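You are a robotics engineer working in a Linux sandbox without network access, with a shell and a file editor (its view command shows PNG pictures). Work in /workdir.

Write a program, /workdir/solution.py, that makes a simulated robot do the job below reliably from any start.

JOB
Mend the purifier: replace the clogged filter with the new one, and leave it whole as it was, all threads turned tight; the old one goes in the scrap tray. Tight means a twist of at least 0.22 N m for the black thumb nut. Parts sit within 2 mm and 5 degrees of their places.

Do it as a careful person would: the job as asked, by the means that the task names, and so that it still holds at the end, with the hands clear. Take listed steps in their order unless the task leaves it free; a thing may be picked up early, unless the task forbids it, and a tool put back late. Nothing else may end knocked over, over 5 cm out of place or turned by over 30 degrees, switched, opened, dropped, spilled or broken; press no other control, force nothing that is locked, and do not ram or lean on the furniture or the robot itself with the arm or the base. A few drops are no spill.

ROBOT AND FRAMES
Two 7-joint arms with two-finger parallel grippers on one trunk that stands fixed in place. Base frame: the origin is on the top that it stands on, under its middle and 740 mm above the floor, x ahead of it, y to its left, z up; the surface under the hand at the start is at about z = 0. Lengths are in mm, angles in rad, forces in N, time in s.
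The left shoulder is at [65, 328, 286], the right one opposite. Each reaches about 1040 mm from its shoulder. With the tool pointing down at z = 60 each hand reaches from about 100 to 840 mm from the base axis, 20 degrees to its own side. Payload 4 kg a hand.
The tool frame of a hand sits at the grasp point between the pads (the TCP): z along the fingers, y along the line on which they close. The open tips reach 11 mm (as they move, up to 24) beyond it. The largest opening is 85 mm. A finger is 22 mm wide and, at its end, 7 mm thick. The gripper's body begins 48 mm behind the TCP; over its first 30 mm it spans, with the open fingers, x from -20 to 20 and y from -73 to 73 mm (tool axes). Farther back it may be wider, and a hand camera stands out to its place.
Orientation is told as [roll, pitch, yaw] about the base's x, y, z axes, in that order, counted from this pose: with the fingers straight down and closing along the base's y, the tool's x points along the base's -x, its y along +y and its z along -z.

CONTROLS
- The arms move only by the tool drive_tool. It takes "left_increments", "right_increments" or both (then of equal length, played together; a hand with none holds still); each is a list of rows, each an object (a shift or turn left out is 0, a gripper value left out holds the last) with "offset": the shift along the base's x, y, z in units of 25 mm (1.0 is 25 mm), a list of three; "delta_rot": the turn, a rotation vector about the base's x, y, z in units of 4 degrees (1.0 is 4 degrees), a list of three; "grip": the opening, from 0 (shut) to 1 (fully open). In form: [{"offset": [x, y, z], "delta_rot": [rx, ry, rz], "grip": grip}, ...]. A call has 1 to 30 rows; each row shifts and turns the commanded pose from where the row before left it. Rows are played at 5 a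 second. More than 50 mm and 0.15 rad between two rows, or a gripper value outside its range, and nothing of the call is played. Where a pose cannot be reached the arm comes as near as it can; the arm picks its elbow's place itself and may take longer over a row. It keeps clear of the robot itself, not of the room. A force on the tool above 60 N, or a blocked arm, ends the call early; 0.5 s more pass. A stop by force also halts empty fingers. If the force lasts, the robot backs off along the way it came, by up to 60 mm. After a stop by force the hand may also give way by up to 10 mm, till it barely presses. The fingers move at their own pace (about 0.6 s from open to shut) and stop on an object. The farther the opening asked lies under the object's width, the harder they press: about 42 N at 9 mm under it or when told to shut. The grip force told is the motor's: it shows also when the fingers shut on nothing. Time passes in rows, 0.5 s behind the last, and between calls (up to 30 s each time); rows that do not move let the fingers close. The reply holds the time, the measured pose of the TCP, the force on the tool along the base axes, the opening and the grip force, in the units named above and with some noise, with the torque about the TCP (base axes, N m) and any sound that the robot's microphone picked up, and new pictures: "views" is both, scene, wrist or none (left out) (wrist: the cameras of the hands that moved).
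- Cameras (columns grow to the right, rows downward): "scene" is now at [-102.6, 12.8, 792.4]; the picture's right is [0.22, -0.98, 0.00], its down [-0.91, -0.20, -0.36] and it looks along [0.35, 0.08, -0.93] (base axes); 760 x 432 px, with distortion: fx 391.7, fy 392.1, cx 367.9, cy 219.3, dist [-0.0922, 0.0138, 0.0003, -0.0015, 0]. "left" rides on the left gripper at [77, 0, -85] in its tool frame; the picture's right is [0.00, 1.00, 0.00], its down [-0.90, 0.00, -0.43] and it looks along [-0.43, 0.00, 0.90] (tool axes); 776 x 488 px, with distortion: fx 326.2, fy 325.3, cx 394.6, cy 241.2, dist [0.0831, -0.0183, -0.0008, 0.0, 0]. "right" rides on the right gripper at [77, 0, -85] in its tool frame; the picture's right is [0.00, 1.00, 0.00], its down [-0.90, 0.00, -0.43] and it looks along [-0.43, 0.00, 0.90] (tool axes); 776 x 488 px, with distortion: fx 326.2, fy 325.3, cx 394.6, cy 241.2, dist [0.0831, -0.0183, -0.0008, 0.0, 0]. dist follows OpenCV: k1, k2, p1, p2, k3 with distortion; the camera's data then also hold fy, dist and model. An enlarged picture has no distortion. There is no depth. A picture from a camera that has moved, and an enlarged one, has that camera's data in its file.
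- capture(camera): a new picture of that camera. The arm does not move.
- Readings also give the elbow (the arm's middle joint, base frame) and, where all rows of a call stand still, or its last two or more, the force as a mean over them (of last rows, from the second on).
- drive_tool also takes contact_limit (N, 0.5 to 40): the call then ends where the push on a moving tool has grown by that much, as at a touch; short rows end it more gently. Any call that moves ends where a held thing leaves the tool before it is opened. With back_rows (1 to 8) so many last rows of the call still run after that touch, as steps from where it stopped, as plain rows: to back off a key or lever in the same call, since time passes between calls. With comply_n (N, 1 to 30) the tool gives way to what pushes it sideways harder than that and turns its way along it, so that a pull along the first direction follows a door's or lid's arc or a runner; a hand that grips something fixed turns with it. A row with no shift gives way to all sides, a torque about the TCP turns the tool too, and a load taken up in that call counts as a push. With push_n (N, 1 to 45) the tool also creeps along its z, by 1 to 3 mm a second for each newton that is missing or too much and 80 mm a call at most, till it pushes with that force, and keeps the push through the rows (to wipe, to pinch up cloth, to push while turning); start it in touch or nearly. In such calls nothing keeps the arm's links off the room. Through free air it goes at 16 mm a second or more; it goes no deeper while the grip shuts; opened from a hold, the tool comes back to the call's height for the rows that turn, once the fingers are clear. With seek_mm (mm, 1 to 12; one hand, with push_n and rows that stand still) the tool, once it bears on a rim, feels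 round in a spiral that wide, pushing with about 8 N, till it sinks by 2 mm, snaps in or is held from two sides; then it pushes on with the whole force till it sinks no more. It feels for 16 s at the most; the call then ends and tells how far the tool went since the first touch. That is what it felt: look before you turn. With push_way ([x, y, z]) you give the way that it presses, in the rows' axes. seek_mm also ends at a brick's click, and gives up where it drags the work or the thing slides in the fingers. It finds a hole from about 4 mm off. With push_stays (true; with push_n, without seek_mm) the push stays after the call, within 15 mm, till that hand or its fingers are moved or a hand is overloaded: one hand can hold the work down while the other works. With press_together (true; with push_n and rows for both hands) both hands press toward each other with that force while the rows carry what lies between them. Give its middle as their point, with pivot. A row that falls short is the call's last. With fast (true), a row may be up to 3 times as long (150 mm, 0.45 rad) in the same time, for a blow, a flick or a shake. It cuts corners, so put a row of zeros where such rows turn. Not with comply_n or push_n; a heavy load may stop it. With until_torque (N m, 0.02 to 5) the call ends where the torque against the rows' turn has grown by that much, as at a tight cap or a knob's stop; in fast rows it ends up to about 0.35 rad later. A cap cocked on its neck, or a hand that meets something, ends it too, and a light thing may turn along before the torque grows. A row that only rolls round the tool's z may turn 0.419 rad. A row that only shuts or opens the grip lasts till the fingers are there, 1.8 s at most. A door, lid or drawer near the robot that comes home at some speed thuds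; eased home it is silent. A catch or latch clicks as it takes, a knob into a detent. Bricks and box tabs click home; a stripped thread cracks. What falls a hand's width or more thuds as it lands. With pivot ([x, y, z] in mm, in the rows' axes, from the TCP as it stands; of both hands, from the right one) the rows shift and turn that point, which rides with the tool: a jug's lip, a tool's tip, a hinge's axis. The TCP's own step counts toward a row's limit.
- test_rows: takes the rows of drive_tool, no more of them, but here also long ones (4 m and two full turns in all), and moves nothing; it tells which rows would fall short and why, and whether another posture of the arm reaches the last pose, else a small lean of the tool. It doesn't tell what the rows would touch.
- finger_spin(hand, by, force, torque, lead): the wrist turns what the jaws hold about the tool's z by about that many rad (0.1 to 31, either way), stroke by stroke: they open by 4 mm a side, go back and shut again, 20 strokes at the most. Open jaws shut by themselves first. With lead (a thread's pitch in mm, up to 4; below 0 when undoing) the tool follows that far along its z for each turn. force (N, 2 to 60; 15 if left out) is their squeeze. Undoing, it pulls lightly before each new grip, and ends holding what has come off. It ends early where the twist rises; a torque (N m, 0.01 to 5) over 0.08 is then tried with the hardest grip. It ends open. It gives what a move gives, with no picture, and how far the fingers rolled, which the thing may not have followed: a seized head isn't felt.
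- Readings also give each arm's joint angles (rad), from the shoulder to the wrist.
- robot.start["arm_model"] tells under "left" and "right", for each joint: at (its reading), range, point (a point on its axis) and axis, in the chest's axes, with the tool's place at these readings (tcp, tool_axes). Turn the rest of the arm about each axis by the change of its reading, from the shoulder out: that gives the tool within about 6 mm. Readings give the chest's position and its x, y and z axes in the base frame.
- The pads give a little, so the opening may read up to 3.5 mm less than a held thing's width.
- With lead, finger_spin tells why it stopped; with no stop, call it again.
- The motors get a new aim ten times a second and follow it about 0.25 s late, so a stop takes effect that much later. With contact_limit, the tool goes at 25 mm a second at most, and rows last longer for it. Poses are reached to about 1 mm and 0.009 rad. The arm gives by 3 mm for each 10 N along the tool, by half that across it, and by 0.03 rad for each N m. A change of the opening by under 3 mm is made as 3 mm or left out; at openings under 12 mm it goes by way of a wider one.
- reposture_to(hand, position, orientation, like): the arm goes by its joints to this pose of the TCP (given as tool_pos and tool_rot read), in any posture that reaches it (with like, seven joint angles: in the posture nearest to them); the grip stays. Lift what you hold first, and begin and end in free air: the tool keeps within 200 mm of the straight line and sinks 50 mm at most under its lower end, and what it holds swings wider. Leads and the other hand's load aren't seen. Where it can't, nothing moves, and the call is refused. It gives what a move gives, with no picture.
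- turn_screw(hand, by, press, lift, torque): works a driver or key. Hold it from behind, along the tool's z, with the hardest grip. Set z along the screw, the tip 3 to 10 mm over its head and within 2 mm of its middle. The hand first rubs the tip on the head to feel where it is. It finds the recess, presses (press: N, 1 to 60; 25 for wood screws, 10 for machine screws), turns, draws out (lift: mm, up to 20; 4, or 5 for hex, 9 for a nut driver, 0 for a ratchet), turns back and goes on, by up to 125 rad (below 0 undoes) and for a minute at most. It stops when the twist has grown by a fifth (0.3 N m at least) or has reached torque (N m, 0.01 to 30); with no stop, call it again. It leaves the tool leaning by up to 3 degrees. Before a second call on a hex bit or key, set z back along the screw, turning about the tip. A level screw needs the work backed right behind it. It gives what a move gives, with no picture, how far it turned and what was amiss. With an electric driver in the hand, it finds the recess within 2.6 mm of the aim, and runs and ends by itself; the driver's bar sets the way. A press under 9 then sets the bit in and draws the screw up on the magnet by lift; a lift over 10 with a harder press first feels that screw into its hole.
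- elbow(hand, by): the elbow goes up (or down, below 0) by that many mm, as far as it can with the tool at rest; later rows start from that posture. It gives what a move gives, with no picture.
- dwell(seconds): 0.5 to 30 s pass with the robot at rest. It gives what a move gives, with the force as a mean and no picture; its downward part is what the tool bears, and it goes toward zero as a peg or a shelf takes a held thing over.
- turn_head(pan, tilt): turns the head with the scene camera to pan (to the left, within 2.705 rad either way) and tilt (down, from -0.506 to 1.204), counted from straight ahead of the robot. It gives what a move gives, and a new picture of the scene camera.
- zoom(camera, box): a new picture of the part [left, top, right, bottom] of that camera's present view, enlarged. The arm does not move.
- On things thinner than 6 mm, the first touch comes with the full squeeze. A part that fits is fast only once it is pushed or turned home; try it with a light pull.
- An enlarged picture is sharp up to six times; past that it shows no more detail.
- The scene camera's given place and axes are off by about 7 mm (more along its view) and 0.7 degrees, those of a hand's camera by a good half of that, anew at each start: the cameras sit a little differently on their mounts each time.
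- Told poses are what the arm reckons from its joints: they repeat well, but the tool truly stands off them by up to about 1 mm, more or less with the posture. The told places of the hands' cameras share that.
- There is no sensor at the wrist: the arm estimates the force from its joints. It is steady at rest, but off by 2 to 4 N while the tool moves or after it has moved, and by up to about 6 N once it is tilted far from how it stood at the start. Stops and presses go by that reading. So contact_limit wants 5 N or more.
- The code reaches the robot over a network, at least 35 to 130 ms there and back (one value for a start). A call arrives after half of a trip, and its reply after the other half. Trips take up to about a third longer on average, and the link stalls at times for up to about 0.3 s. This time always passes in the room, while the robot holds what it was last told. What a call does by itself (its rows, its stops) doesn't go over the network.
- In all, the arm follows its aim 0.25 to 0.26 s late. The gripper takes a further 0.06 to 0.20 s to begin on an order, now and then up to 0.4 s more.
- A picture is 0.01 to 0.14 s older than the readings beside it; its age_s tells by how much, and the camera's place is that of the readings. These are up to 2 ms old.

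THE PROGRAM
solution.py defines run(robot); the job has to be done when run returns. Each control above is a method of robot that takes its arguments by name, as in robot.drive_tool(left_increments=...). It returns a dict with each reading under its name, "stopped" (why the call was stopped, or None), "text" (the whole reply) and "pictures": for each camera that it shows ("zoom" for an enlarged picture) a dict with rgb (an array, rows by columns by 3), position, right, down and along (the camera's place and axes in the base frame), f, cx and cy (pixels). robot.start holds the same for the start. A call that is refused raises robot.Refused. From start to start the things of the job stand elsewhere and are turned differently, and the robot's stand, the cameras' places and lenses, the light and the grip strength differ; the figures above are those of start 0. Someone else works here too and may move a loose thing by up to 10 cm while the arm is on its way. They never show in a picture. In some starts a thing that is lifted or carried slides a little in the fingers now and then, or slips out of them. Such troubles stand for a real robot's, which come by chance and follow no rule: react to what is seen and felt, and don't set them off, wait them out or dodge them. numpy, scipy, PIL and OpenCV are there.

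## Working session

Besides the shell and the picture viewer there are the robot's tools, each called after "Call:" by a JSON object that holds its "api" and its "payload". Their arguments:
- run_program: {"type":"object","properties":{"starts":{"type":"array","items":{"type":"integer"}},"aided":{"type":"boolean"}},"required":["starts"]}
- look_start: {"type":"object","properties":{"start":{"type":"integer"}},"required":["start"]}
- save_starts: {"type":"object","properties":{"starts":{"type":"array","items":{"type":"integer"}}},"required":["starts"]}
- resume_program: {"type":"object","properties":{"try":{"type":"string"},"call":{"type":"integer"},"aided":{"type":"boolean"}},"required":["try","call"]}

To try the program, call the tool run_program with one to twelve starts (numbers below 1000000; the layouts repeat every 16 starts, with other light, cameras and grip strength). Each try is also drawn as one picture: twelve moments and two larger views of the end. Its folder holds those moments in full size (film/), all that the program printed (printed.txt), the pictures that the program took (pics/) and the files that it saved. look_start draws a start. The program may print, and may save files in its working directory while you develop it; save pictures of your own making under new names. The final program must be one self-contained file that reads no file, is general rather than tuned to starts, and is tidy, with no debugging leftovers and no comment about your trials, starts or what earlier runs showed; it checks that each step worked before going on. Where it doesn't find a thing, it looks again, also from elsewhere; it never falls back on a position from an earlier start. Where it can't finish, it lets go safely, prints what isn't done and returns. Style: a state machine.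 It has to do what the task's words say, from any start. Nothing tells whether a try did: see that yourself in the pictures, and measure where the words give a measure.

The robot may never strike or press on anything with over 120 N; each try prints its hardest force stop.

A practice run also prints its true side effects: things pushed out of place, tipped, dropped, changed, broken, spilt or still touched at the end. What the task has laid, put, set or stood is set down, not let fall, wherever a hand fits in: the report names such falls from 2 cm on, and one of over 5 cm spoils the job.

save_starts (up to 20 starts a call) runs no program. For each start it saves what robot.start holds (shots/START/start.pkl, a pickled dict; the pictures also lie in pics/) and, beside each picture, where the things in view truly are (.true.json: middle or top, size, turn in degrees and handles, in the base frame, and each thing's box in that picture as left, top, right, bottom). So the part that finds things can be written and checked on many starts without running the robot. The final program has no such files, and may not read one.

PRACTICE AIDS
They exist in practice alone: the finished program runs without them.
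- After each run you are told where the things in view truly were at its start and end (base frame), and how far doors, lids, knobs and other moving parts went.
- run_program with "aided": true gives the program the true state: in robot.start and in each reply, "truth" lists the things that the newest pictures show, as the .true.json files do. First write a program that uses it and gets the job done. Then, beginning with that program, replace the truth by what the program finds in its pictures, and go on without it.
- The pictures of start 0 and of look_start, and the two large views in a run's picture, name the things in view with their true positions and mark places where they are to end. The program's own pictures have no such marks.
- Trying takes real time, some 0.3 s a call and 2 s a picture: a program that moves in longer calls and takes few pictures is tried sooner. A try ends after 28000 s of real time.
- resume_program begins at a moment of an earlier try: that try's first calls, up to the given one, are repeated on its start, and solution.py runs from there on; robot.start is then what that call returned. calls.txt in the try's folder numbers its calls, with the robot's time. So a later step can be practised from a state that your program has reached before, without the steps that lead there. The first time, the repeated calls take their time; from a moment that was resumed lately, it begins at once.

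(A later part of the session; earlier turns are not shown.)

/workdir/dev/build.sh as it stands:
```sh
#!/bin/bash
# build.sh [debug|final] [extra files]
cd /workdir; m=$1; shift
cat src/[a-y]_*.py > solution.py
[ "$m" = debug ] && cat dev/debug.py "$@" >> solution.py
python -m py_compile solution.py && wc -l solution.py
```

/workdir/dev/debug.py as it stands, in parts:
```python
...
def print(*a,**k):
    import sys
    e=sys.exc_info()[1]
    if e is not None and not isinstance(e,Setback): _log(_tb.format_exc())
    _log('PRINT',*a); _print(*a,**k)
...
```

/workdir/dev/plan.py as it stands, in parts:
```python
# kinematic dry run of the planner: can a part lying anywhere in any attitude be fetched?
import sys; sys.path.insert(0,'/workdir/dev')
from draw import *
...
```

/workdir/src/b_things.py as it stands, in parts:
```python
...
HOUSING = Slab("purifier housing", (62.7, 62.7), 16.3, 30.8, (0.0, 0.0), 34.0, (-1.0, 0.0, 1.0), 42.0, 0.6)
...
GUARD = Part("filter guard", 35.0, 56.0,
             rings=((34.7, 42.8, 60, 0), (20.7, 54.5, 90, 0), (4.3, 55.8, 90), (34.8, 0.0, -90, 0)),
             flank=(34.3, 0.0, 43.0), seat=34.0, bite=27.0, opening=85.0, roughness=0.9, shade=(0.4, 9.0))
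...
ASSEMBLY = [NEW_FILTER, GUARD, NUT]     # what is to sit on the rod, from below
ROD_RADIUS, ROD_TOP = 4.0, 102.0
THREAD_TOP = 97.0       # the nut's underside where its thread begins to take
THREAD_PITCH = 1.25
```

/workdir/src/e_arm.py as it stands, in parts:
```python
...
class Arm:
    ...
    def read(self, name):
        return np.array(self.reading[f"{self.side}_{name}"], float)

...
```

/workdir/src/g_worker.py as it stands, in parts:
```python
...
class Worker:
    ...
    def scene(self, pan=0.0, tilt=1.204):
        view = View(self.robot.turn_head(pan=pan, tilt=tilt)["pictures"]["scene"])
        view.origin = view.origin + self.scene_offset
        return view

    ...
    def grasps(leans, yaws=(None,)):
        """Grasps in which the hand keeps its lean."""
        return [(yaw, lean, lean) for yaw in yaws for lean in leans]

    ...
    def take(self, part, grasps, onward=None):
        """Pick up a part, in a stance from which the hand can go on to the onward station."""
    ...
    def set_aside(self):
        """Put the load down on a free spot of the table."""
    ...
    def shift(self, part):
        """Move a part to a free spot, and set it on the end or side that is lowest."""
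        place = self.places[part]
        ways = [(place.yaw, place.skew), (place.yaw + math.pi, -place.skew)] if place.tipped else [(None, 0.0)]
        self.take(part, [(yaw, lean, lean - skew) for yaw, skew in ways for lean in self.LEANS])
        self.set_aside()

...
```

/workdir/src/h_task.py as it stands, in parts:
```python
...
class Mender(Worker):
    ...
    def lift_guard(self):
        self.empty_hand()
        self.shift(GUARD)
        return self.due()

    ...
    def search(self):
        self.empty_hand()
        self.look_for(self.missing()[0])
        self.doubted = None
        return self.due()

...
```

```bash
cd /workdir && awk '/===== lift_guard/,/===== scrap/' runs/042_start161/log.txt | grep drive | cut -c1-130; awk '/===== fit_guard/,/===== fit_nut/' runs/042_start161/log.txt | grep "drive\|test" | cut -c1-170; python - <<'E'
import json,glob
print(open(sorted(glob.glob('/workdir/shots/1/pics/*scene.true.json'))[0]).read()[:1500])
E
```

```text
72 t301 drive_ r 6r [181.2 69.4 165] [0 -0 0.03] F [-0.2 1.2 -0.1] Mz -0.05 gap 85.3 q7 1.8 E [134 -174 670]   
74 t303 drive_ r 4r [182.1 70.1 118] [0 -0 0.04] F [-0.9 -0.3 0.1] Mz 0.05 gap 85.3 q7 1.8 E [142 -144 654]   
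76 t304 drive_ r 1r [182.2 70.2 118.4] [0 -0 0.04] F [-0.9 -0.7 0.3] Mz 0.05 gap 85.3 q7 1.8 E [142 -145 654]   
77 t305 drive_ r 1r [180.9 70.1 118.3] [0 -0 0.04] F [-0.9 -0.6 0.2] Mz 0.0 gap 85.3 q7 1.8 E [142 -144 655]   
78 t306 drive_ r 1r [182.2 69.4 118.3] [0 -0 0.04] F [-0.5 -0.1 -0.1] Mz -0.09 gap 85.3 q7 1.8 E [142 -145 655]   
79 t306 drive_ r 1r [181.7 69.7 118.2] [0 -0 0.04] F [-0.5 -0.1 -0.2] Mz -0.06 gap 85.3 q7 1.8 E [142 -145 655]   
80 t310 drive_ r 15r contact_limit=10.0 [181.1 69.3 67.3] [0 -0 0.04] F [-0.3 -0.1 0.5] Mz 0.05 gap 85.3 q7 1.8 E [154 -111 633]  
81 t312 drive_ r 1r [181.2 69.8 67.6] [0 -0 0.04] F [0.5 0.2 1.4] Mz 0.03 gap 69.7 q7 1.8 E [154 -111 633]   
82 t313 drive_ r 5r [181.1 70.2 165.7] [0 -0 0.04] F [-0.4 0.9 -0.9] Mz -0.17 gap 69.2 q7 1.8 E [132 -173 669]   
84 t315 drive_ r 6r [254.4 -76.7 165.6] [0 -0 -0.28] F [0.2 0.2 -0.5] Mz -0.28 gap 68.4 q7 1.9 E [126 -261 696]   
85 t316 drive_ r 5r [303.2 -173.6 165.1] [-0 -0.01 -0.49] F [0 -0.1 -0.5] Mz -0.05 gap 68.4 q7 2.1 E [120 -294 701]   
87 t319 drive_ r 5r [303.2 -173.7 63.7] [0 -0 -0.49] F [0.3 -0.9 -0.2] Mz -0.16 gap 68.4 q7 2.2 E [207 -230 667]   
88 t322 drive_ r 13r contact_limit=7.0 [302.8 -173.9 34.2] [0 -0 -0.49] F [0 0.2 0.3] Mz 0.08 gap 68.4 q7 2.2 E [238 -214 649]  ST
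89 t323 drive_ r 1r [302.9 -173.8 34.1] [0 -0 -0.49] F [0.2 0.5 0] Mz 0.08 gap 85.3 q7 2.2 E [238 -214 649]   
90 t325 drive_ r 7r [303.2 -174 165.2] [0 -0 -0.49] F [-0.5 -0.6 0] Mz -0.07 gap 85.3 q7 2.1 E [120 -294 701]   
141   test ok
142   test ok
143 t389 drive_ r 8r [217 -0 164.7] [0 -0.13 -2.92] F [0.6 1.2 0] Mz -0.2 gap 85.3 q7 -0.7 E [123 -188 677]   
144 t391 drive_ r 7r [247.2 -61.4 165.1] [0 -0.08 -2.07] F [0.2 0.3 0.5] Mz -0.09 gap 85.3 q7 0.1 E [128 -227 688]   
145 t393 drive_ r 7r [276.7 -121.6 165] [-0 -0.04 -1.22] F [0.7 -0.5 -0.4] Mz -0.19 gap 85.3 q7 1.1 E [126 -275 698]   
146 t395 drive_ r 7r [303.3 -174.9 165.1] [0 0 -0.48] F [-1.4 -0.7 -0.4] Mz -0.27 gap 85.3 q7 2.1 E [127 -304 700]   
148 t397 drive_ r 6r [303.2 -174.1 84.3] [-0 0 -0.49] F [-0.5 -0.4 -0.4] Mz 0.02 gap 85.3 q7 2.0 E [197 -259 677]   
150 t398 drive_ r 1r [303.3 -174 84.5] [-0 0 -0.48] F [-0.5 -0.4 -0.1] Mz 0.03 gap 85.3 q7 2.0 E [197 -259 677]   
151 t402 drive_ r 15r contact_limit=10.0 [302.9 -173.8 33.7] [-0 0 -0.48] F [-0.7 -0.2 0.9] Mz -0.04 gap 85.3 q7 2.0 E [247 -226 648]   
152 t404 drive_ r 1r [302.7 -173.9 33.8] [-0 0 -0.48] F [-0.2 0 0.4] Mz 0.0 gap 68.9 q7 2.0 E [247 -226 648]   
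153 t405 drive_ r 7r [302.9 -174.6 165.6] [0 0 -0.49] F [0.3 -0.4 -0.2] Mz -0.24 gap 68.9 q7 2.1 E [125 -302 701]   
154   test ok
155 t407 drive_ r 6r [229.2 -27.6 164.8] [-0 -0 -0.17] F [0.6 0.9 -0.2] Mz -0.21 gap 68.9 q7 1.8 E [147 -243 688]   
156 t409 drive_ r 5r [180 69.9 165.2] [0 -0.01 0.03] F [0.2 -0.1 -0.5] Mz -0.11 gap 68.9 q7 1.7 E [154 -179 667]   
158 t410 drive_ r 1r [181.4 68.7 152.4] [0 -0 0.03] F [-0.2 -0.3 -0.6] Mz -0.03 gap 68.9 q7 1.7 E [158 -172 663]   
159 t411 drive_ r 1r [181.1 70.4 152.4] [0 -0 0.03] F [-0.3 0.3 -0.9] Mz -0.09 gap 68.9 q7 1.7 E [159 -171 663]   
160 t416 drive_ r 23r contact_limit=7.0 [181.3 70.2 68] [0 -0 0.03] F [0.2 -1 -0.3] Mz -0.08 gap 68.9 q7 1.7 E [175 -117 630]  STOP stopped in row 22 (right hand): the fo
161 t417 drive_ r 1r [181.3 70.2 68] [0 -0 0.03] F [0.3 -0.7 -0.5] Mz -0.06 gap 85.3 q7 1.7 E [175 -117 630]   
162 t419 drive_ r 5r [181.2 70.1 164.9] [0 -0 0.03] F [1 -0.6 0.3] Mz -0.11 gap 85.3 q7 1.7 E [157 -178 666]   
{"time_s": 0.0, "things": [{"name": "blue purifier housing", "centre": [182.0, 70.0, 51.0], "size": [126.0, 126.0, 102.0], "yaw": -107.0, "tilt": 0, "foot_top_z": [0.0, 102.0], "box": [352, 175, 423, 244]}, {"name": "new filter", "centre": [86.0, 211.0, 20.0], "size": [56.0, 56.0, 40.0], "yaw": -39.0, "tilt": 0, "foot_top_z": [0.0, 40.0], "box": [302, 214, 329, 243]}, {"name": "steel filter guard", "centre": [182.0, 70.0, 62.0], "size": [70.0, 70.0, 56.0], "yaw": -107.0, "tilt": 0, "foot_top_z": [34.0, 90.0], "box": [373, 185, 405, 221]}, {"name": "black thumb nut", "centre": [182.0, 70.0, 99.0], "size": [36.0, 36.0, 18.0], "yaw": -107.0, "tilt": 0, "foot_top_z": [90.0, 108.0], "box": [380, 186, 398, 204]}, {"name": "clogged filter", "centre": [182.0, 70.0, 54.0], "size": [56.0, 56.0, 40.0], "yaw": -107.0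, "tilt": 0, "foot_top_z": [34.0, 74.0], "box": [378, 212, 398, 218]}, {"name": "scrap", "top": [151.0, -155.0, 4.0], "size": [144.0, 114.0], "yaw": -107.0}, {"name": "leaflet", "centre": [453.0, 84.0, 133.0], "size": [420.0, 193.0, 265.0], "yaw": -74.0, "tilt": 0, "foot_top_z": [0.0, 265.0], "box": [318, 20, 528, 151]}, {"name": "small white push button", "centre": [303.0, 530.0, 18.0], "size": [28.0, 28.0, 36.0], "yaw": -90.0, "tilt": 0, "foot_top_z": [0.0, 36.0], "box": [225, 113, 238, 126]}, {"name": "yellow push button", "centre": [228.0, 495.0, 18.0], "size": [34.0, 34.0, 36.0], "yaw": -90.0, "tilt": 0, "foot_top_z": [0.0, 36.0], "box": [224, 139, 239, 152]}, {"name": "
```

```bash
cd /workdir && cat > /tmp/gy.py <<'E'
import re,glob,math
rows=[]
for f in sorted(glob.glob('runs/0[34]*/log.txt')):
    L=open(f).read().split('\n')
    try: i=[k for k,l in enumerate(L) if l.startswith('===== lift_guard')][0]
    except IndexError: continue
    yaw=None; before=None; held=False
    for l in L[i+1:]:
        if l.startswith('=====') or 'PRINT' in l: break
        m=re.search(r'\] \[(\S+) (\S+) (\S+)\] F.*gap (\S+)',l)
        if m:
            yaw=math.degrees(float(m[3])); gap=float(m[4]); lean=float(m[2])
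            if gap<72 and not held: held=True; before=(g-yaw); gap0=gap
        m=re.search(r'G\[\S+ \S+\]z(\S+?)y(-?\d+)',l)
        if m:
            g=int(m[2])
            if held:
                rows.append((before%90,(g-yaw-before+180)%360-180,gap0,gap,f[5:-8],lean)); break
for r in sorted(rows,key=lambda r:r[0]%22.5): print(f'{r[0]:5.1f} mod22.5 {r[0]%22.5:5.1f} mod15 {r[0]%15:5.1f} mod18 {r[0]%18:5.1f} turn {r[1]:5.1f} gap {r[2]} {r[3]} {r[4]}')
E
python /tmp/gy.py | awk '!s[$1 $9]++' | head -70
```

```text
 45.6 mod22.5   0.6 mod15   0.6 mod18   9.6 turn  -0.1 gap 70.1 70.1 042_start168
 46.5 mod22.5   1.5 mod15   1.5 mod18  10.5 turn  -0.1 gap 70.1 70.1 042_start164
 24.9 mod22.5   2.4 mod15   9.9 mod18   6.9 turn   0.4 gap 69.8 69.8 038_start9
 70.7 mod22.5   3.2 mod15  10.7 mod18  16.7 turn   8.4 gap 69.7 68.4 042_start161
 48.3 mod22.5   3.3 mod15   3.3 mod18  12.3 turn  -0.2 gap 69.5 69.5 035_start5
 50.3 mod22.5   5.3 mod15   5.3 mod18  14.3 turn   0.0 gap 69.7 69.7 035_start3
 50.5 mod22.5   5.5 mod15   5.5 mod18  14.5 turn  -0.1 gap 69.5 69.5 042_start165
 73.7 mod22.5   6.2 mod15  13.7 mod18   1.7 turn   0.6 gap 69.8 69.8 035_start8
 51.4 mod22.5   6.4 mod15   6.4 mod18  15.4 turn   0.0 gap 69.6 69.6 042_start163
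 52.0 mod22.5   7.0 mod15   7.0 mod18  16.0 turn   2.1 gap 69.7 69.4 036_start3
 52.4 mod22.5   7.4 mod15   7.4 mod18  16.4 turn   0.1 gap 69.1 69.1 041_start41
 54.1 mod22.5   9.1 mod15   9.1 mod18   0.1 turn   0.7 gap 69.1 69.1 035_start1
  9.9 mod22.5   9.9 mod15   9.9 mod18   9.9 turn  -0.5 gap 68.8 68.8 039_start13
 55.0 mod22.5  10.0 mod15  10.0 mod18   1.0 turn   0.0 gap 69.3 69.3 041_start46
 77.9 mod22.5  10.4 mod15   2.9 mod18   5.9 turn   0.9 gap 68.7 68.7 038_start12
 11.0 mod22.5  11.0 mod15  11.0 mod18  11.0 turn   0.0 gap 68.9 68.9 039_start6
 56.3 mod22.5  11.3 mod15  11.3 mod18   2.3 turn  -1.2 gap 69.2 69.2 036_start6
 56.3 mod22.5  11.3 mod15  11.3 mod18   2.3 turn  -0.6 gap 69.1 69.1 041_start38
 34.0 mod22.5  11.5 mod15   4.0 mod18  16.0 turn   0.2 gap 69.2 69.2 042_start170
 80.1 mod22.5  12.6 mod15   5.1 mod18   8.1 turn   0.0 gap 68.6 68.6 032_start0
 36.0 mod22.5  13.5 mod15   6.0 mod18  18.0 turn   0.0 gap 69.1 69.1 040_start15
 59.6 mod22.5  14.6 mod15  14.6 mod18   5.6 turn   0.0 gap 69.3 69.3 036_start7
 59.7 mod22.5  14.7 mod15  14.7 mod18   5.7 turn   0.0 gap 69.1 69.1 035_start4
 15.9 mod22.5  15.9 mod15   0.9 mod18  15.9 turn   0.0 gap 69.6 69.6 042_start160
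 61.3 mod22.5  16.3 mod15   1.3 mod18   7.3 turn   0.2 gap 69.6 69.6 039_start14
 61.3 mod22.5  16.3 mod15   1.3 mod18   7.3 turn   0.0 gap 69.6 69.6 042_start167
 61.9 mod22.5  16.9 mod15   1.9 mod18   7.9 turn   0.0 gap 69.6 69.6 036_start4
 40.9 mod22.5  18.4 mod15  10.9 mod18   4.9 turn   0.0 gap 69.7 69.7 032_start2
 41.0 mod22.5  18.5 mod15  11.0 mod18   5.0 turn  -0.0 gap 69.6 69.6 041_start47
 41.6 mod22.5  19.1 mod15  11.6 mod18   5.6 turn   0.0 gap 69.7 69.7 040_start2
 42.0 mod22.5  19.5 mod15  12.0 mod18   6.0 turn  -1.0 gap 69.5 69.5 041_start34
 65.0 mod22.5  20.0 mod15   5.0 mod18  11.0 turn   0.0 gap 70.0 70.0 038_start13
 20.2 mod22.5  20.2 mod15   5.2 mod18   2.2 turn   0.4 gap 70.1 70.1 035_start10
 65.5 mod22.5  20.5 mod15   5.5 mod18  11.5 turn   0.0 gap 70.0 70.0 040_start13
 65.5 mod22.5  20.5 mod15   5.5 mod18  11.5 turn  -1.1 gap 70.0 70.0 041_start45
 44.4 mod22.5  21.9 mod15  14.4 mod18   8.4 turn   0.0 gap 70.1 70.1 038_start11
```

```bash
cd /workdir && python - <<'E'
import sys; sys.path.insert(0,'/workdir/dev'); from ed import Ed
with Ed('src/h_task.py') as e:
    e.rep('''        self.shift(GUARD)
''','''        flats = self.places[HOUSING].yaw + (np.arange(GUARD_FLATS) + 0.5) * 2 * math.pi / GUARD_FLATS
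        self.take(GUARD, self.grasps(self.LEANS, flats))
        self.set_aside()
''')
with Ed('src/b_things.py') as e:
    e.rep('''ROD_RADIUS, ROD_TOP = 4.0, 102.0
''','''GUARD_FLATS = 16        # gripped by its flats, the guard does not turn in the fingers
ROD_RADIUS, ROD_TOP = 4.0, 102.0
''')
E
cat dev/x_drop.py; cat dev/plan.py | head -80
```

```text
# ---- practice only: let the load fall at random moments, to exercise the recovery
import random as _rnd
_DROPS=Counter(); _P=[0.3]; _STATE=[None]
_call0=Arm.call
def _call1(s,control,**k):
    rows=k.get(s.side+'_increments')
    if rows and s.load and len(rows)>3 and len(k)==1 and not _DROPS[_M[0].step_due(),s.load.part.name] and _rnd.random()<_P[0]:
        i=_rnd.randrange(len(rows)-1); rows[i]['grip']=min(1,(2*s.load.part.radius+25)/85); _DROPS[_M[0].step_due(),s.load.part.name]+=1
        _log('DROP',s.load.part.name,'row',i,'of',len(rows),'from',_n(np.round(s.aim)))
    return _call0(s,control,**k)
Arm.call=_call1
def _setup(m): _rnd.seed(int(m.robot.start['pictures']['scene']['rgb'].sum())+_SEED)
_SEED=1
# kinematic dry run of the planner: can a part lying anywhere in any attitude be fetched?
import sys; sys.path.insert(0,'/workdir/dev')
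from draw import *
import glob, copy, random
from multiprocessing import Pool
class Fake:
    Refused=KeyError
    def __init__(s,start): s.start=start
    def test_rows(s,**k): return {'text':'ok'}
def drive(s,poses,opening=None,**o):
    p=np.array(poses[-1],float); s._q7=float(s.wrist_roll(p)); s.aim=p; s._n+=len(poses); s._log.append(p)
    if opening is not None: s._gap=opening
    return 'touch' if 'contact_limit' in o and s.load else None
def read(s,name):
    if name=='joint angles': return np.array([0,0,0,0,0,0,getattr(s,'_q7',0.)])
    return np.array(s.reading[f'{s.side}_{name}'],float)
def fold(s,inward,bends):
    slopes,bearing=np.cumsum(bends),s.sign*inward
    s.aim=np.array([*(s.shoulder+turning(bearing)@[np.sin(slopes)@s.LINKS,0,np.cos(slopes)@s.LINKS]),wrapped(bearing+math.pi),math.pi-slopes[2]]); s._q7=0.
Arm.drive=drive; Arm.read=read; Arm.fold=fold; Arm._n=0; Arm._gap=85.; Arm._log=[]
Arm.pose=property(lambda s:getattr(s,'aim',np.zeros(5)).copy()); Arm.gap=property(lambda s:s._gap)
Arm.forget_aim=lambda s:None; Arm.tuck_elbow=lambda s,k=0:None; Arm.look=lambda s:None; Arm.spans=lambda s,p:True
Worker.observe=lambda s,t:0.0; Worker.lower=lambda s,f,l=0:(s.arm.drive([raised(s.arm.aim,s.arm.aim[2]-s.load_height()+f)]),0.0)[1]
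def world(k):
    d=[x for x in sorted(glob.glob(f'runs/03*_start{k}')) if glob.glob(x+'/pics/009_scene.png')][-1]
    m=Mender(Fake(pickle.load(open(f'shots/{k}/start.pkl','rb')))); v=View(loadpic(d+'/pics/009_scene.png'))
    m.scene=lambda *a:v; m.map_room(); return m
def trial(a):
    k,seed=a; m0=world(k); out=[]; rnd=random.Random(seed)
    H=m0.places[HOUSING].position
    for part,tilt in ((NUT,math.pi),(NUT,LYING),(GUARD,math.pi),(GUARD,LYING),(NEW_FILTER,LYING),(NUT,0),(GUARD,0),(OLD_FILTER,0))*REP:
        m=copy.deepcopy(m0,{id(t):t for t in (*PARTS,HOUSING,TRAY)}); m.bench.forget(part); m.bench.stack=[]
        for p in PARTS:
            if p is not NEW_FILTER: m.places.pop(p,None)
        while True:
            p=H+np.array([rnd.uniform(-220,220),rnd.uniform(-220,220),0])
            if m.room.at(m.room.bare_depth,p[None])>part.radius and all(t.distance(q,p)>part.radius+2 for t,q in m.places.items()) and all(length(p-f)>r+part.radius+5 for f,r,_ in m.room.posts): break
        m.places[part]=part.resting(p,0,rnd.uniform(-3,3) if tilt==LYING else 0.,tilt); res='FAIL'; t0=time.time(); lifts=[0]
        for i in range(6):
            try: m.bring(part,TRAY if part is OLD_FILTER else HOUSING,34,120); res='ok%d'%i; break
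            except NoWay as e:
                why=str(e)
                try: m.empty_hand(); m.change_hands()
                except NoWay: why='stuck with load lean %.2f aim %s'%(m.arm.load.lean,m.arm.aim.round(2)); break
            except Setback as e: why=str(e); break
        if res=='FAIL': print(k,part.name,round(math.degrees(tilt)),p[:2].round(),'H',H[:2].round(),'aside %.0f'%min(t.distance(q,p)-part.radius for t,q in m0.places.items() if t in(HOUSING,TRAY)),why,flush=True)
        out.append((part.name,round(math.degrees(tilt)),res))
    return out
REP=int(sys.argv[2]) if len(sys.argv)>2 else 1
if __name__=='__main__':
    with Pool(2) as p: R=sum(p.map(trial,[(k,int(sys.argv[1])*100+k) for k in (eval(sys.argv[3]) if len(sys.argv)>3 else range(16))],1),[])
    from collections import Counter
    for key in sorted({r[:2] for r in R}): print(key,dict(sorted(Counter(r[2] for r in R if r[:2]==key).items())))
```

```bash
cd /workdir && sed -i 's/^_SEED=.*/_SEED=7/' dev/x_drop.py && dev/build.sh debug dev/x_drop.py
```

```text
1907 solution.py
```

Call:
{"api": "run_program", "payload": {"starts": [177,179,184,186,189,191], "aided": true}}

```text
start 177: the program ran to its end; ended at 839 s after 402 calls; force stops 0; side effects: none; picture: runs/043_start177/film.png
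truly, at the start (base frame, mm): blue purifier housing middle [182.0, 70.0, 51.0], turned -107.0 degrees; new filter middle [86.0, 211.0, 20.0], turned -39.0 degrees; steel filter guard middle [182.0, 70.0, 62.0], turned -107.0 degrees; black thumb nut middle [182.0, 70.0, 99.0], turned -107.0 degrees; clogged filter middle [182.0, 70.0, 54.0], turned -107.0 degrees; scrap top [151.0, -155.0, 4.0], turned -107.0 degrees; leaflet middle [453.0, 84.0, 133.0], turned -74.0 degrees; small white push button middle [303.0, 530.0, 18.0], turned -90.0 degrees; yellow push button middle [228.0, 495.0, 18.0], turned -90.0 degrees; leaflet middle [467.0, 770.0, 133.0], turned -90.0 degrees; scrap tray middle [151.0, -155.0, 18.0], turned -107.0 degrees
truly, at the end (base frame, mm): blue purifier housing middle [182.0, 70.0, 51.0], turned -106.0 degrees; new filter middle [181.0, 70.0, 54.0], turned -44.0 degrees; steel filter guard middle [182.0, 70.0, 62.0], turned -48.0 degrees; black thumb nut middle [392.0, -74.0, 16.0], turned -74.0 degrees; clogged filter middle [151.0, -155.0, 24.0], turned -136.0 degrees; scrap top [151.0, -155.0, 4.0], turned -107.0 degrees; leaflet middle [453.0, 84.0, 133.0], turned -74.0 degrees; scrap tray middle [151.0, -155.0, 18.0], turned -107.0 degrees
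Setback while trying to take the guard off: the filter guard has slipped out of the fingers
Setback while trying to move a stray part out of the way: the filter guard has slipped out of the fingers
Setback while trying to put the clogged filter in the scrap tray: the clogged filter has slipped out of the fingers
Setback while trying to put the thumb nut back: the thumb nut has slipped out of the fingers
Setback while trying to put the thumb nut back: no way for the right hand to [392.0, -74.0, 14.0]
Setback while trying to put the thumb nut back: no way for the left hand to [392.0, -74.0, 14.0]
Setback while trying to put the thumb nut back: no way for the right hand to [392.0, -74.0, 14.0]
Setback while trying to put the thumb nut back: no way for the left hand to [392.0, -74.0, 14.0]
Setback while trying to put the thumb nut back: no way for the right hand to [392.0, -74.0, 14.0]
Setback while trying to put the thumb nut back: no way for the left hand to [392.0, -74.0, 14.0]
Not done: put the thumb nut back; run the thumb nut down its thread; turn the thumb nut tight

start 179: the program ran to its end; ended at 1398 s after 589 calls; force stops 0; side effects: none; picture: runs/043_start179/film.png
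truly, at the start (base frame, mm): blue purifier housing middle [160.0, 16.0, 51.0], turned -97.0 degrees; new filter middle [59.0, 190.0, 20.0], turned 125.0 degrees; steel filter guard middle [160.0, 16.0, 62.0], turned -97.0 degrees; black thumb nut middle [160.0, 16.0, 99.0], turned -97.0 degrees; scrap top [203.0, -193.0, 4.0], turned -84.0 degrees; leaflet middle [413.0, 155.0, 133.0], turned -103.0 degrees; scrap tray middle [203.0, -193.0, 18.0], turned -84.0 degrees; small white push button middle [303.0, 480.0, 18.0], turned -90.0 degrees; yellow push button middle [228.0, 445.0, 18.0], turned -90.0 degrees
truly, at the end (base frame, mm): blue purifier housing middle [160.0, 17.0, 51.0], turned -97.0 degrees; new filter middle [59.0, 190.0, 20.0], turned 125.0 degrees; steel filter guard middle [160.0, 16.0, 62.0], turned -97.0 degrees; black thumb nut middle [257.0, 501.0, 17.0], turned 121.0 degrees; clogged filter middle [160.0, 17.0, 54.0], turned -97.0 degrees; scrap top [203.0, -193.0, 4.0], turned -84.0 degrees; leaflet middle [413.0, 155.0, 133.0], turned -103.0 degrees; blue push button middle [148.0, 445.0, 18.0], turned -90.0 degrees; yellow push button middle [228.0, 445.0, 18.0], turned -90.0 degrees; small white push button middle [303.0, 480.0, 18.0], turned -90.0 degrees; yellow push button middle [68.0, 515.0, 18.0], turned -90.0 degrees; blue push button middle [225.0, 516.0, 18.0], turned -89.0 degrees
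Setback while trying to undo the thumb nut: the thumb nut has slipped out of the fingers
Setback while trying to find what is missing: the right hand has not found the thumb nut
Setback while trying to find what is missing: the left hand has not found the thumb nut
Setback while trying to find what is missing: the right hand has not found the thumb nut
Setback while trying to find what is missing: the left hand has not found the thumb nut
Setback while trying to find what is missing: the right hand has not found the thumb nut
Setback while trying to find what is missing: the left hand has not found the thumb nut
Setback while trying to find what is missing: the right hand has not found the thumb nut
Not done: take the guard off; put the clogged filter in the scrap tray; put the new filter on; put the guard back; put the thumb nut back; run the thumb nut down its thread; turn the thumb nut tight

start 184: the program ran to its end; ended at 2264 s after 1119 calls; force stops 0; side effects: none; picture: runs/043_start184/film.png
truly, at the start (base frame, mm): blue purifier housing middle [149.0, 144.0, 51.0], turned -88.0 degrees; new filter middle [271.0, 244.0, 20.0], turned 75.0 degrees; steel filter guard middle [149.0, 144.0, 62.0], turned -88.0 degrees; black thumb nut middle [149.0, 144.0, 99.0], turned -88.0 degrees; clogged filter middle [149.0, 144.0, 54.0], turned -88.0 degrees; scrap top [134.0, -131.0, 4.0], turned -86.0 degrees; leaflet middle [467.0, 720.0, 133.0], turned -90.0 degrees; leaflet middle [396.0, -51.0, 133.0], turned -82.0 degrees; small white push button middle [303.0, 480.0, 18.0], turned -90.0 degrees; blue push button middle [228.0, 515.0, 18.0], turned -90.0 degrees; yellow push button middle [228.0, 445.0, 18.0], turned -90.0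 degrees; wooden controller case middle [178.0, 720.0, 29.0], turned -90.0 degrees
truly, at the end (base frame, mm): blue purifier housing middle [150.0, 144.0, 51.0], turned -88.0 degrees; new filter middle [151.0, 144.0, 54.0], turned 77.0 degrees; steel filter guard middle [150.0, 143.0, 62.0], turned 110.0 degrees; black thumb nut middle [184.0, 422.0, 18.0], turned 128.0 degrees; clogged filter middle [133.0, -131.0, 24.0], turned 140.0 degrees; scrap top [134.0, -131.0, 4.0], turned -86.0 degrees; scrap tray middle [134.0, -131.0, 18.0], turned -86.0 degrees
Setback while trying to undo the thumb nut: the thumb nut has slipped out of the fingers
Setback while trying to put the clogged filter in the scrap tray: the clogged filter has slipped out of the fingers
Setback while trying to put the new filter on: the new filter has slipped out of the fingers
Setback while trying to put the guard back: the filter guard has slipped out of the fingers
Setback while trying to put the guard back: the filter guard has slipped out of the fingers
Setback while trying to put the guard back: the filter guard has slipped out of the fingers
Setback while trying to put the guard back: no way for the right hand to [150.0, 144.0, 0.0]
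Setback while trying to put the thumb nut back: the thumb nut is not in sight
Setback while trying to find what is missing: the left hand has not found the thumb nut
Setback while trying to find what is missing: the right hand has not found the thumb nut
Setback while trying to find what is missing: the left hand has not found the thumb nut
Setback while trying to find what is missing: the right hand has not found the thumb nut
Setback while trying to find what is missing: the left hand has not found the thumb nut
Setback while trying to find what is missing: the right hand has not found the thumb nut
Setback while trying to find what is missing: the left hand has not found the thumb nut
Not done: put the thumb nut back; run the thumb nut down its thread; turn the thumb nut tight

start 186: the program ran to its end; ended at 820 s after 292 calls; force stops 0; side effects: none; picture: runs/043_start186/film.png
truly, at the start (base frame, mm): blue purifier housing middle [178.0, -104.0, 51.0], turned 69.0 degrees; new filter middle [183.0, -265.0, 20.0], turned 94.0 degrees; steel filter guard middle [178.0, -104.0, 62.0], turned 69.0 degrees; black thumb nut middle [178.0, -104.0, 99.0], turned 69.0 degrees; clogged filter middle [178.0, -104.0, 54.0], turned 69.0 degrees; scrap top [11.0, -148.0, 4.0], turned 83.0 degrees; red push button middle [102.0, -565.0, 18.0], turned 90.0 degrees
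truly, at the end (base frame, mm): blue purifier housing middle [175.0, -104.0, 51.0], turned 69.0 degrees; new filter middle [176.0, -105.0, 54.0], turned 94.0 degrees; steel filter guard middle [176.0, -104.0, 62.0], turned 104.0 degrees; black thumb nut middle [175.0, -104.0, 99.0], turned 51.0 degrees; clogged filter middle [12.0, -149.0, 24.0], turned 173.0 degrees; scrap top [11.0, -148.0, 4.0], turned 83.0 degrees; scrap tray middle [11.0, -148.0, 18.0], turned 83.0 degrees; leaflet middle [-190.0, -142.0, 133.0], turned 96.0 degrees
Setback while trying to undo the thumb nut: the thumb nut has slipped out of the fingers
Setback while trying to take the guard off: the filter guard has slipped out of the fingers
Setback while trying to put the clogged filter in the scrap tray: the clogged filter has slipped out of the fingers
Setback while trying to put the guard back: the filter guard has slipped out of the fingers
The thumb nut took a twist of about 0.51 N m.
The purifier is mended.

start 189: the program ran to its end; ended at 1040 s after 448 calls; force stops 0; side effects: none; picture: runs/043_start189/film.png
truly, at the start (base frame, mm): blue purifier housing middle [159.0, -130.0, 51.0], turned 100.0 degrees; new filter middle [6.0, -201.0, 20.0], turned -140.0 degrees; steel filter guard middle [159.0, -130.0, 62.0], turned 100.0 degrees; black thumb nut middle [159.0, -130.0, 99.0], turned 100.0 degrees; scrap top [93.0, 137.0, 4.0], turned 87.0 degrees; red push button middle [102.0, -565.0, 18.0], turned 90.0 degrees
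truly, at the end (base frame, mm): blue purifier housing middle [160.0, -131.0, 51.0], turned 100.0 degrees; new filter middle [160.0, -131.0, 54.0], turned -141.0 degrees; steel filter guard middle [160.0, -131.0, 62.0], turned -51.0 degrees; black thumb nut middle [160.0, -131.0, 99.0], turned 56.0 degrees; clogged filter middle [92.0, 138.0, 24.0], turned -140.0 degrees; scrap top [93.0, 137.0, 4.0], turned 87.0 degrees; scrap tray middle [93.0, 137.0, 18.0], turned 87.0 degrees; leaflet middle [-182.0, -189.0, 133.0], turned 82.0 degrees
Setback while trying to take the guard off: the filter guard has slipped out of the fingers
Setback while trying to put the clogged filter in the scrap tray: the clogged filter is not in sight
Setback while trying to put the clogged filter in the scrap tray: the clogged filter has slipped out of the fingers
Setback while trying to put the new filter on: the new filter has moved
Setback while trying to put the guard back: the filter guard has slipped out of the fingers
Setback while trying to put the thumb nut back: the thumb nut has slipped out of the fingers
The thumb nut took a twist of about 0.47 N m.
The purifier is mended.

start 191: the program ran to its end; ended at 1702 s after 682 calls; force stops 0; side effects: none; picture: runs/043_start191/film.png
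truly, at the start (base frame, mm): blue purifier housing middle [72.0, 187.0, 51.0], turned -111.0 degrees; new filter middle [228.0, 146.0, 20.0], turned -20.0 degrees; steel filter guard middle [72.0, 187.0, 62.0], turned -111.0 degrees; black thumb nut middle [72.0, 187.0, 99.0], turned -111.0 degrees; scrap top [137.0, -24.0, 4.0], turned 82.0 degrees; leaflet middle [461.0, 107.0, 133.0], turned -110.0 degrees; small white push button middle [303.0, 480.0, 18.0], turned -90.0 degrees; leaflet middle [467.0, 720.0, 133.0], turned -90.0 degrees; blue push button middle [228.0, 515.0, 18.0], turned -90.0 degrees; yellow push button middle [228.0, 445.0, 18.0], turned -90.0 degrees; scrap tray middle [137.0, -24.0, 18.0], turned 82.0 degrees; wooden controller case middle [178.0, 720.0, 29.0], turned -90.0 degrees; yellow push button middle [68.0, 515.0, 18.0], turned -90.0 degrees; red push button middle [68.0, 445.0, 18.0], turned -90.0 degrees
truly, at the end (base frame, mm): blue purifier housing middle [75.0, 191.0, 51.0], turned -114.0 degrees; new filter middle [75.0, 191.0, 54.0], turned -7.0 degrees; steel filter guard middle [75.0, 191.0, 62.0], turned 107.0 degrees; black thumb nut middle [75.0, 191.0, 99.0], turned -98.0 degrees; clogged filter middle [137.0, -24.0, 24.0], turned -110.0 degrees; scrap top [137.0, -24.0, 4.0], turned 82.0 degrees; scrap tray middle [137.0, -24.0, 18.0], turned 82.0 degrees; red push button middle [68.0, 445.0, 18.0], turned -90.0 degrees; blue push button middle [148.0, 445.0, 18.0], turned -90.0 degrees; yellow push button middle [228.0, 445.0, 18.0], turned -90.0 degrees; yellow push button middle [68.0, 515.0, 18.0], turned -90.0 degrees; red push button middle [148.0, 515.0, 18.0], turned -90.0 degrees; leaflet middle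 [461.0, 107.0, 133.0], turned -110.0 degrees; blue push button middle [228.0, 515.0, 18.0], turned -90.0 degrees; small white push button middle [303.0, 480.0, 18.0], turned -90.0 degrees
Setback while trying to take the guard off: the filter guard has slipped out of the fingers
Setback while trying to put the clogged filter in the scrap tray: the clogged filter has slipped out of the fingers
Setback while trying to put the guard back: the filter guard has slipped out of the fingers
Setback while trying to put the thumb nut back: the thumb nut has slipped out of the fingers
Setback while trying to find what is missing: the right hand has not found the thumb nut
Setback while trying to run the thumb nut down its thread: no way for the left hand to [75.0, 188.0, 107.0]
The thumb nut took a twist of about 0.52 N m.
The purifier is mended.
```

```bash
cd /workdir && for r in 179 184 191; do echo "## $r"; grep -n "DROP\|NEWS\|MAKEOUT\|PRINT" runs/043_start$r/log.txt | cut -c1-190 | head -42; done; grep -h "capt" runs/043_start184/log.txt | grep -o "^[0-9]* \|N\[[^ ]* [^ ]*" | paste -sd' ' | sed 's/  */ /g' | tr ' ' '\n' | grep -A1 "N\[" | paste -sd' ' | sed 's/ -- /\n/g' | uniq | head -20
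```

```text
## 179
80:DROP thumb nut row 0 of 5 from [160 17 165 7 -0]
82:PRINT Setback while trying to undo the thumb nut: the thumb nut has slipped out of the fingers
97:   NEWS ['[194 18]', '[258 510]']
110:   MAKEOUT thumb nut [194 18 0] none truth ([257.0, 501.0, 17.0], 90) 4.4s
130:   MAKEOUT thumb nut [247 172 0] none truth ([257.0, 501.0, 17.0], 90) 3.9s
173:PRINT Setback while trying to find what is missing: the right hand has not found the thumb nut
225:   MAKEOUT thumb nut [161 16 0] none truth ([257.0, 501.0, 17.0], 90) 6.5s
234:   NEWS ['[194 18]', '[258 510]']
247:   MAKEOUT thumb nut [194 18 0] none truth ([257.0, 501.0, 17.0], 90) 4.3s
287:PRINT Setback while trying to find what is missing: the left hand has not found the thumb nut
301:   NEWS ['[90 -10]', '[194 18]', '[258 510]']
314:   MAKEOUT thumb nut [194 18 0] none truth ([257.0, 501.0, 17.0], 90) 3.8s
323:   MAKEOUT thumb nut [90 -10 0] none truth ([257.0, 501.0, 17.0], 90) 16.1s
368:   MAKEOUT thumb nut [-63 -297 0] none truth ([257.0, 501.0, 17.0], 90) 2.5s
393:   MAKEOUT thumb nut [250 173 0] none truth ([257.0, 501.0, 17.0], 90) 4.2s
394:PRINT Setback while trying to find what is missing: the right hand has not found the thumb nut
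407:   NEWS ['[118 -30]', '[194 18]', '[258 510]']
420:   MAKEOUT thumb nut [194 18 0] none truth ([257.0, 501.0, 17.0], 90) 4.4s
431:   MAKEOUT thumb nut [118 -30 0] none truth ([257.0, 501.0, 17.0], 90) 14.6s
469:PRINT Setback while trying to find what is missing: the left hand has not found the thumb nut
482:   NEWS ['[194 18]', '[258 510]']
495:   MAKEOUT thumb nut [194 18 0] none truth ([257.0, 501.0, 17.0], 90) 4.2s
543:   MAKEOUT thumb nut [-63 -295 0] none truth ([257.0, 501.0, 17.0], 90) 2.6s
554:PRINT Setback while trying to find what is missing: the right hand has not found the thumb nut
567:   NEWS ['[194 18]', '[258 510]']
580:   MAKEOUT thumb nut [194 18 0] none truth ([257.0, 501.0, 17.0], 90) 4.2s
618:PRINT Setback while trying to find what is missing: the left hand has not found the thumb nut
631:   NEWS ['[94 -10]', '[194 18]', '[258 510]']
644:   MAKEOUT thumb nut [194 18 0] none truth ([257.0, 501.0, 17.0], 90) 4.5s
661:   MAKEOUT thumb nut [94 -10 0] none truth ([257.0, 501.0, 17.0], 90) 13.8s
714:PRINT Setback while trying to find what is missing: the right hand has not found the thumb nut
716:PRINT Not done: take the guard off; put the clogged filter in the scrap tray; put the new filter on; put the guard back; put the thumb nut back; run the thumb nut down its thread; turn t
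## 184
87:DROP thumb nut row 1 of 5 from [150 144 165 8 0]
89:PRINT Setback while trying to undo the thumb nut: the thumb nut has slipped out of the fingers
106:   MAKEOUT thumb nut [243 297 0] [238.1 339.8 17.7] yaw 4 tilt 90 sup 0.00 truth ([241.0, 340.0, 18.0], 90) 8.0s
162:DROP clogged filter row 0 of 9 from [235 -55 267 4 0]
164:PRINT Setback while trying to put the clogged filter in the scrap tray: the clogged filter has slipped out of the fingers
177:   NEWS ['[147 149]', '[159 241]', '[239 337]', '[251 -39]', '[275 241]']
192:   MAKEOUT clogged filter [251 -39 0] [263.3 -40.5 20] yaw -4 tilt 0 sup 0.00 truth ([264.0, -41.0, 20.0], 0) 6.0s
255:DROP new filter row 4 of 7 from [291 253 32 6 0]
257:PRINT Setback while trying to put the new filter on: the new filter has slipped out of the fingers
272:   MAKEOUT new filter [291 252 0] [291.2 252 20] yaw -5 tilt -0 sup 0.00 truth ([291.0, 252.0, 20.0], 0) 3.1s
327:PRINT Setback while trying to put the guard back: the filter guard has slipped out of the fingers
342:   NEWS ['[127 -127]', '[175 157]', '[187 401]', '[307 305]']
356:   MAKEOUT filter guard [175 157 0] none truth ([310.0, 311.0, 28.0], 180) 20.5s
368:   MAKEOUT filter guard [307 305 0] [307.3 304.9 21.3] yaw 242 tilt 163 sup 0.69 truth ([310.0, 311.0, 28.0], 180) 25.0s
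391:DROP filter guard row 0 of 5 from [328 284 165 4 0]
393:PRINT Setback while trying to put the guard back: the filter guard has slipped out of the fingers
409:   NEWS ['[127 -127]', '[175 157]', '[187 401]', '[267 229]', '[491 285]']
422:   MAKEOUT filter guard [267 229 0] none truth ([511.0, 310.0, 28.0], 0) 5.9s
439:   MAKEOUT filter guard [491 285 0] [512.5 309.6 28] yaw -5 tilt -0 sup 0.00 truth ([511.0, 310.0, 28.0], 0) 12.8s
463:PRINT Setback while trying to put the guard back: the filter guard has slipped out of the fingers
483:   NEWS ['[127 -127]', '[175 157]', '[187 401]', '[267 229]', '[491 257]']
503:   MAKEOUT filter guard [491 257 0] [513.7 281.6 28] yaw -12 tilt -0 sup 0.00 truth ([512.0, 282.0, 28.0], 0) 7.8s
549:PRINT Setback while trying to put the guard back: no way for the right hand to [150.0, 144.0, 0.0]
677:PRINT Setback while trying to put the thumb nut back: the thumb nut is not in sight
687:   NEWS ['[91 157]', '[119 -123]', '[131 133]', '[143 -139]', '[183 161]', '[195 409]', '[259 229]', '[287 253]']
702:   MAKEOUT thumb nut [287 253 0] none truth ([184.0, 422.0, 18.0], 90) 2.1s
715:   MAKEOUT thumb nut [259 229 0] none truth ([184.0, 422.0, 18.0], 90) 7.1s
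727:   MAKEOUT thumb nut [183 161 0] none truth ([184.0, 422.0, 18.0], 90) 7.3s
738:   MAKEOUT thumb nut [131 133 0] none truth ([184.0, 422.0, 18.0], 90) 13.6s
747:   MAKEOUT thumb nut [91 157 0] none truth ([184.0, 422.0, 18.0], 90) 6.1s
770:PRINT Setback while trying to find what is missing: the left hand has not found the thumb nut
780:   NEWS ['[91 153]', '[119 -123]', '[131 133]', '[143 -139]', '[183 161]', '[195 409]', '[259 229]', '[287 253]']
794:   MAKEOUT thumb nut [131 133 0] none truth ([184.0, 422.0, 18.0], 90) 15.4s
805:   MAKEOUT thumb nut [183 161 0] none truth ([184.0, 422.0, 18.0], 90) 4.7s
816:   MAKEOUT thumb nut [91 153 0] none truth ([184.0, 422.0, 18.0], 90) 7.1s
827:   MAKEOUT thumb nut [259 229 0] none truth ([184.0, 422.0, 18.0], 90) 9.6s
838:   MAKEOUT thumb nut [287 253 0] none truth ([184.0, 422.0, 18.0], 90) 2.6s
865:   MAKEOUT thumb nut [-63 -295 0] none truth ([184.0, 422.0, 18.0], 90) 2.6s
878:PRINT Setback while trying to find what is missing: the right hand has not found the thumb nut
890:   NEWS ['[91 153]', '[119 -123]', '[135 129]', '[143 -139]', '[183 161]', '[195 409]', '[259 229]', '[287 253]']
904:   MAKEOUT thumb nut [287 253 0] none truth ([184.0, 422.0, 18.0], 90) 2.0s
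917:   MAKEOUT thumb nut [259 229 0] none truth ([184.0, 422.0, 18.0], 90) 6.5s
## 191
121:DROP filter guard row 0 of 5 from [74 187 67 -3 0]
123:PRINT Setback while trying to take the guard off: the filter guard has slipped out of the fingers
138:   MAKEOUT filter guard [74 188 0] [73.8 188 62] yaw -2 tilt -0 sup 0.00 truth ([73.0, 187.0, 62.0], 0) 12.1s
195:DROP clogged filter row 3 of 5 from [135 -23 165 -3 0]
197:PRINT Setback while trying to put the clogged filter in the scrap tray: the clogged filter has slipped out of the fingers
213:   MAKEOUT clogged filter [138 -25 0] [138.4 -25.1 24] yaw -9 tilt -0 sup 0.00 truth ([138.0, -26.0, 24.0], 0) 3.1s
304:DROP filter guard row 4 of 6 from [299 260 165 -3 0]
306:PRINT Setback while trying to put the guard back: the filter guard has slipped out of the fingers
318:   NEWS ['[93 208]', '[133 -24]', '[157 172]', '[193 260]', '[213 152]', '[233 444]']
332:   MAKEOUT filter guard [157 172 0] [186.6 181.9 28] yaw -3 tilt 0 sup 0.00 truth ([186.0, 181.0, 28.0], 0) 6.9s
389:DROP thumb nut row 3 of 8 from [202 271 165 -3 0]
391:PRINT Setback while trying to put the thumb nut back: the thumb nut has slipped out of the fingers
409:   MAKEOUT thumb nut [74 188 0] none truth ([232.0, 194.0, 9.0], 180) 9.5s
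418:   NEWS ['[29 140]', '[97 212]', '[121 136]', '[145 -24]', '[153 224]', '[213 132]', '[229 192]', '[241 456]']
434:   MAKEOUT thumb nut [97 212 0] none truth ([232.0, 194.0, 9.0], 180) 7.5s
446:   MAKEOUT thumb nut [29 140 0] none truth ([232.0, 194.0, 9.0], 180) 10.9s
458:   MAKEOUT thumb nut [121 136 0] none truth ([232.0, 194.0, 9.0], 180) 4.9s
471:   MAKEOUT thumb nut [153 224 0] none truth ([232.0, 194.0, 9.0], 180) 6.0s
484:   MAKEOUT thumb nut [213 132 0] none truth ([232.0, 194.0, 9.0], 180) 2.0s
495:   MAKEOUT thumb nut [229 192 0] none truth ([232.0, 194.0, 9.0], 180) 18.5s
531:PRINT Setback while trying to find what is missing: the right hand has not found the thumb nut
580:   MAKEOUT thumb nut [74 188 0] none truth ([232.0, 194.0, 9.0], 180) 11.0s
586:   NEWS ['[29 140]', '[93 208]', '[117 -20]', '[121 136]', '[145 -24]', '[153 220]', '[213 132]', '[229 192]', '[241 456]']
597:   MAKEOUT thumb nut [93 208 0] none truth ([232.0, 194.0, 9.0], 180) 7.0s
607:   MAKEOUT thumb nut [29 140 0] none truth ([232.0, 194.0, 9.0], 180) 7.0s
618:   MAKEOUT thumb nut [121 136 0] none truth ([232.0, 194.0, 9.0], 180) 7.8s
628:   MAKEOUT thumb nut [153 220 0] none truth ([232.0, 194.0, 9.0], 180) 7.1s
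638:   MAKEOUT thumb nut [213 132 0] none truth ([232.0, 194.0, 9.0], 180) 3.1s
649:   MAKEOUT thumb nut [229 192 0] [232.6 194.7 9] yaw 2 tilt 180 sup 0.00 truth ([232.0, 194.0, 9.0], 180) 7.6s
775:PRINT Setback while trying to run the thumb nut down its thread: no way for the left hand to [75.0, 188.0, 107.0]
872:PRINT The thumb nut took a twist of about 0.52 N m.
875:PRINT The purifier is mended.
N[149 144]z90y-88
N[244 299]z-2y94TILT90
N[241 340]z-7y-86TILT90
N[193 411]z-6y128TILT90
N[184 422]z-5y128TILT90
```

```bash
cd /workdir && n=0; for d in runs/0[234]*; do [ -f $d/log.txt ] || continue; grep -q "^DROP\|^TIP" $d/log.txt && continue; grep -q "_tip\|practice only" $d/solution.py && continue; n=$((n+1)); grep -H "slipped\|slid" $d/printed.txt | sed 's/Setback while trying to//; s/printed.txt//; s/runs.//' | cut -c1-110; done; echo $n; sed -n 318,328p runs/043_start184/log.txt | cut -c1-260; sed -n 452,464p runs/043_start184/log.txt | cut -c1-260
```

```text
032_start1/: take the guard off: the filter guard has slipped out of the fingers
035_start4/: put the clogged filter in the scrap tray: the clogged filter has slipped out of the fingers
036_start4/: put the thumb nut back: the thumb nut has slipped out of the fingers
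036_start6/: put the guard back: the filter guard has slipped out of the fingers
40
   FIND filter guard r16 [176 264 28] yaw -136 tilt 0 sup 0.78 n1 err [1 -0 0] 0.2s
   RES observe 0.08
237 t532 drive_ r 1r [176.3 264.4 84.4] [0 0 -2.37] F [-0.4 -0.3 -0.7] Mz 0.01 gap 85.3 q7 -0.5 E [97 0 545]   
238 t533 drive_ r 1r [175.3 263.6 84.6] [-0 0 -2.37] F [-0.4 -0.5 -0.5] Mz 0.01 gap 85.3 q7 -0.5 E [97 -1 546]   
239 t534 drive_ r 1r [176.9 263.3 84.7] [-0 0 -2.37] F [-0.4 -0.5 -0.6] Mz -0.01 gap 85.3 q7 -0.5 E [97 -1 546]   
240 t534 drive_ r 1r [175.3 264.3 84.5] [0 0 -2.37] F [-0.5 -0.2 -0.7] Mz 0.01 gap 85.3 q7 -0.5 E [97 -0 545]   
241 t538 drive_ r 15r contact_limit=10.0 [175.5 264 33.2] [0 0 -2.37] F [1 -0.5 0] Mz 0.01 gap 85.3 q7 -0.5 E [101 16 521]   
242 t540 drive_ r 1r [175.5 264.2 33.3] [0 0 -2.37] F [0.7 -0.7 0] Mz 0.02 gap 69.3 q7 -0.5 E [100 16 521]   
243 t542 drive_ r 7r [175.8 264.3 159.4] [0 0 -2.37] F [-0.5 0.3 -0.2] Mz 0.11 gap 0.0 q7 -0.5 E [97 -23 571]  STOP stopped in row 7 (right hand): the held thing left the tool; the commanded pose is now the measured one 
PRINT Setback while trying to put the guard back: the filter guard has slipped out of the fingers
===== recover ['new filter']
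345 t734 drive_ r 3r [510.8 309.7 83.5] [-0 0.5 -2.96] F [-1.2 0.4 3] Mz -0.1 gap 85.3 q7 -1.0 E [206 29 450]   
346 t735 drive_ r 1r [509.9 309.5 83.4] [-0 0.5 -2.96] F [-1.3 0.2 2.3] Mz -0.12 gap 85.3 q7 -1.0 E [205 29 450]   
347 t736 drive_ r 1r [508.7 309.9 83.5] [-0 0.5 -2.96] F [-1 0.2 2.1] Mz -0.11 gap 85.3 q7 -1.0 E [205 29 451]   
348 t736 drive_ r 1r [508.9 308.8 83.7] [-0 0.5 -2.96] F [-0.7 0.4 2.2] Mz -0.13 gap 85.3 q7 -1.0 E [204 29 452]   
349 capt H[150 144]z0y-88 F[151 144]z34y77 G[511 310]z0y160 N[184 422]z-5y128TILT90 O[133 -131]z4y140
   FIND filter guard r16 [511.7 310.3 28] yaw -5 tilt 0 sup 0.70 n1 err [0.7 0.3 0] 0.6s
   RES observe 0.4
350 t738 drive_ r 1r [509 309.9 83.8] [-0 0.5 -2.96] F [-0.9 -0.2 2.4] Mz -0.08 gap 85.3 q7 -1.0 E [205 29 451]   
351 t741 drive_ r 15r contact_limit=10.0 [509 309.5 32.5] [-0 0.5 -2.96] F [-0.7 -1.1 0.8] Mz 0.08 gap 85.3 q7 -1.0 E [207 39 426]   
352 t743 drive_ r 1r [508.5 309.9 32.8] [0 0.5 -2.96] F [-1.1 -0.6 0.3] Mz -0.04 gap 69.5 q7 -1.0 E [205 40 426]   
353 t744 drive_ r 4r [508.7 309.3 121] [-0 0.5 -2.96] F [-2.2 -2.5 -0.3] Mz 0.15 gap 58.8 q7 -1.0 E [202 22 468]  STOP stopped in row 4 (right hand): the held thing left the tool; the commanded pose is now the measured one 
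PRINT Setback while trying to put the guard back: the filter guard has slipped out of the fingers
===== recover ['new filter']
```

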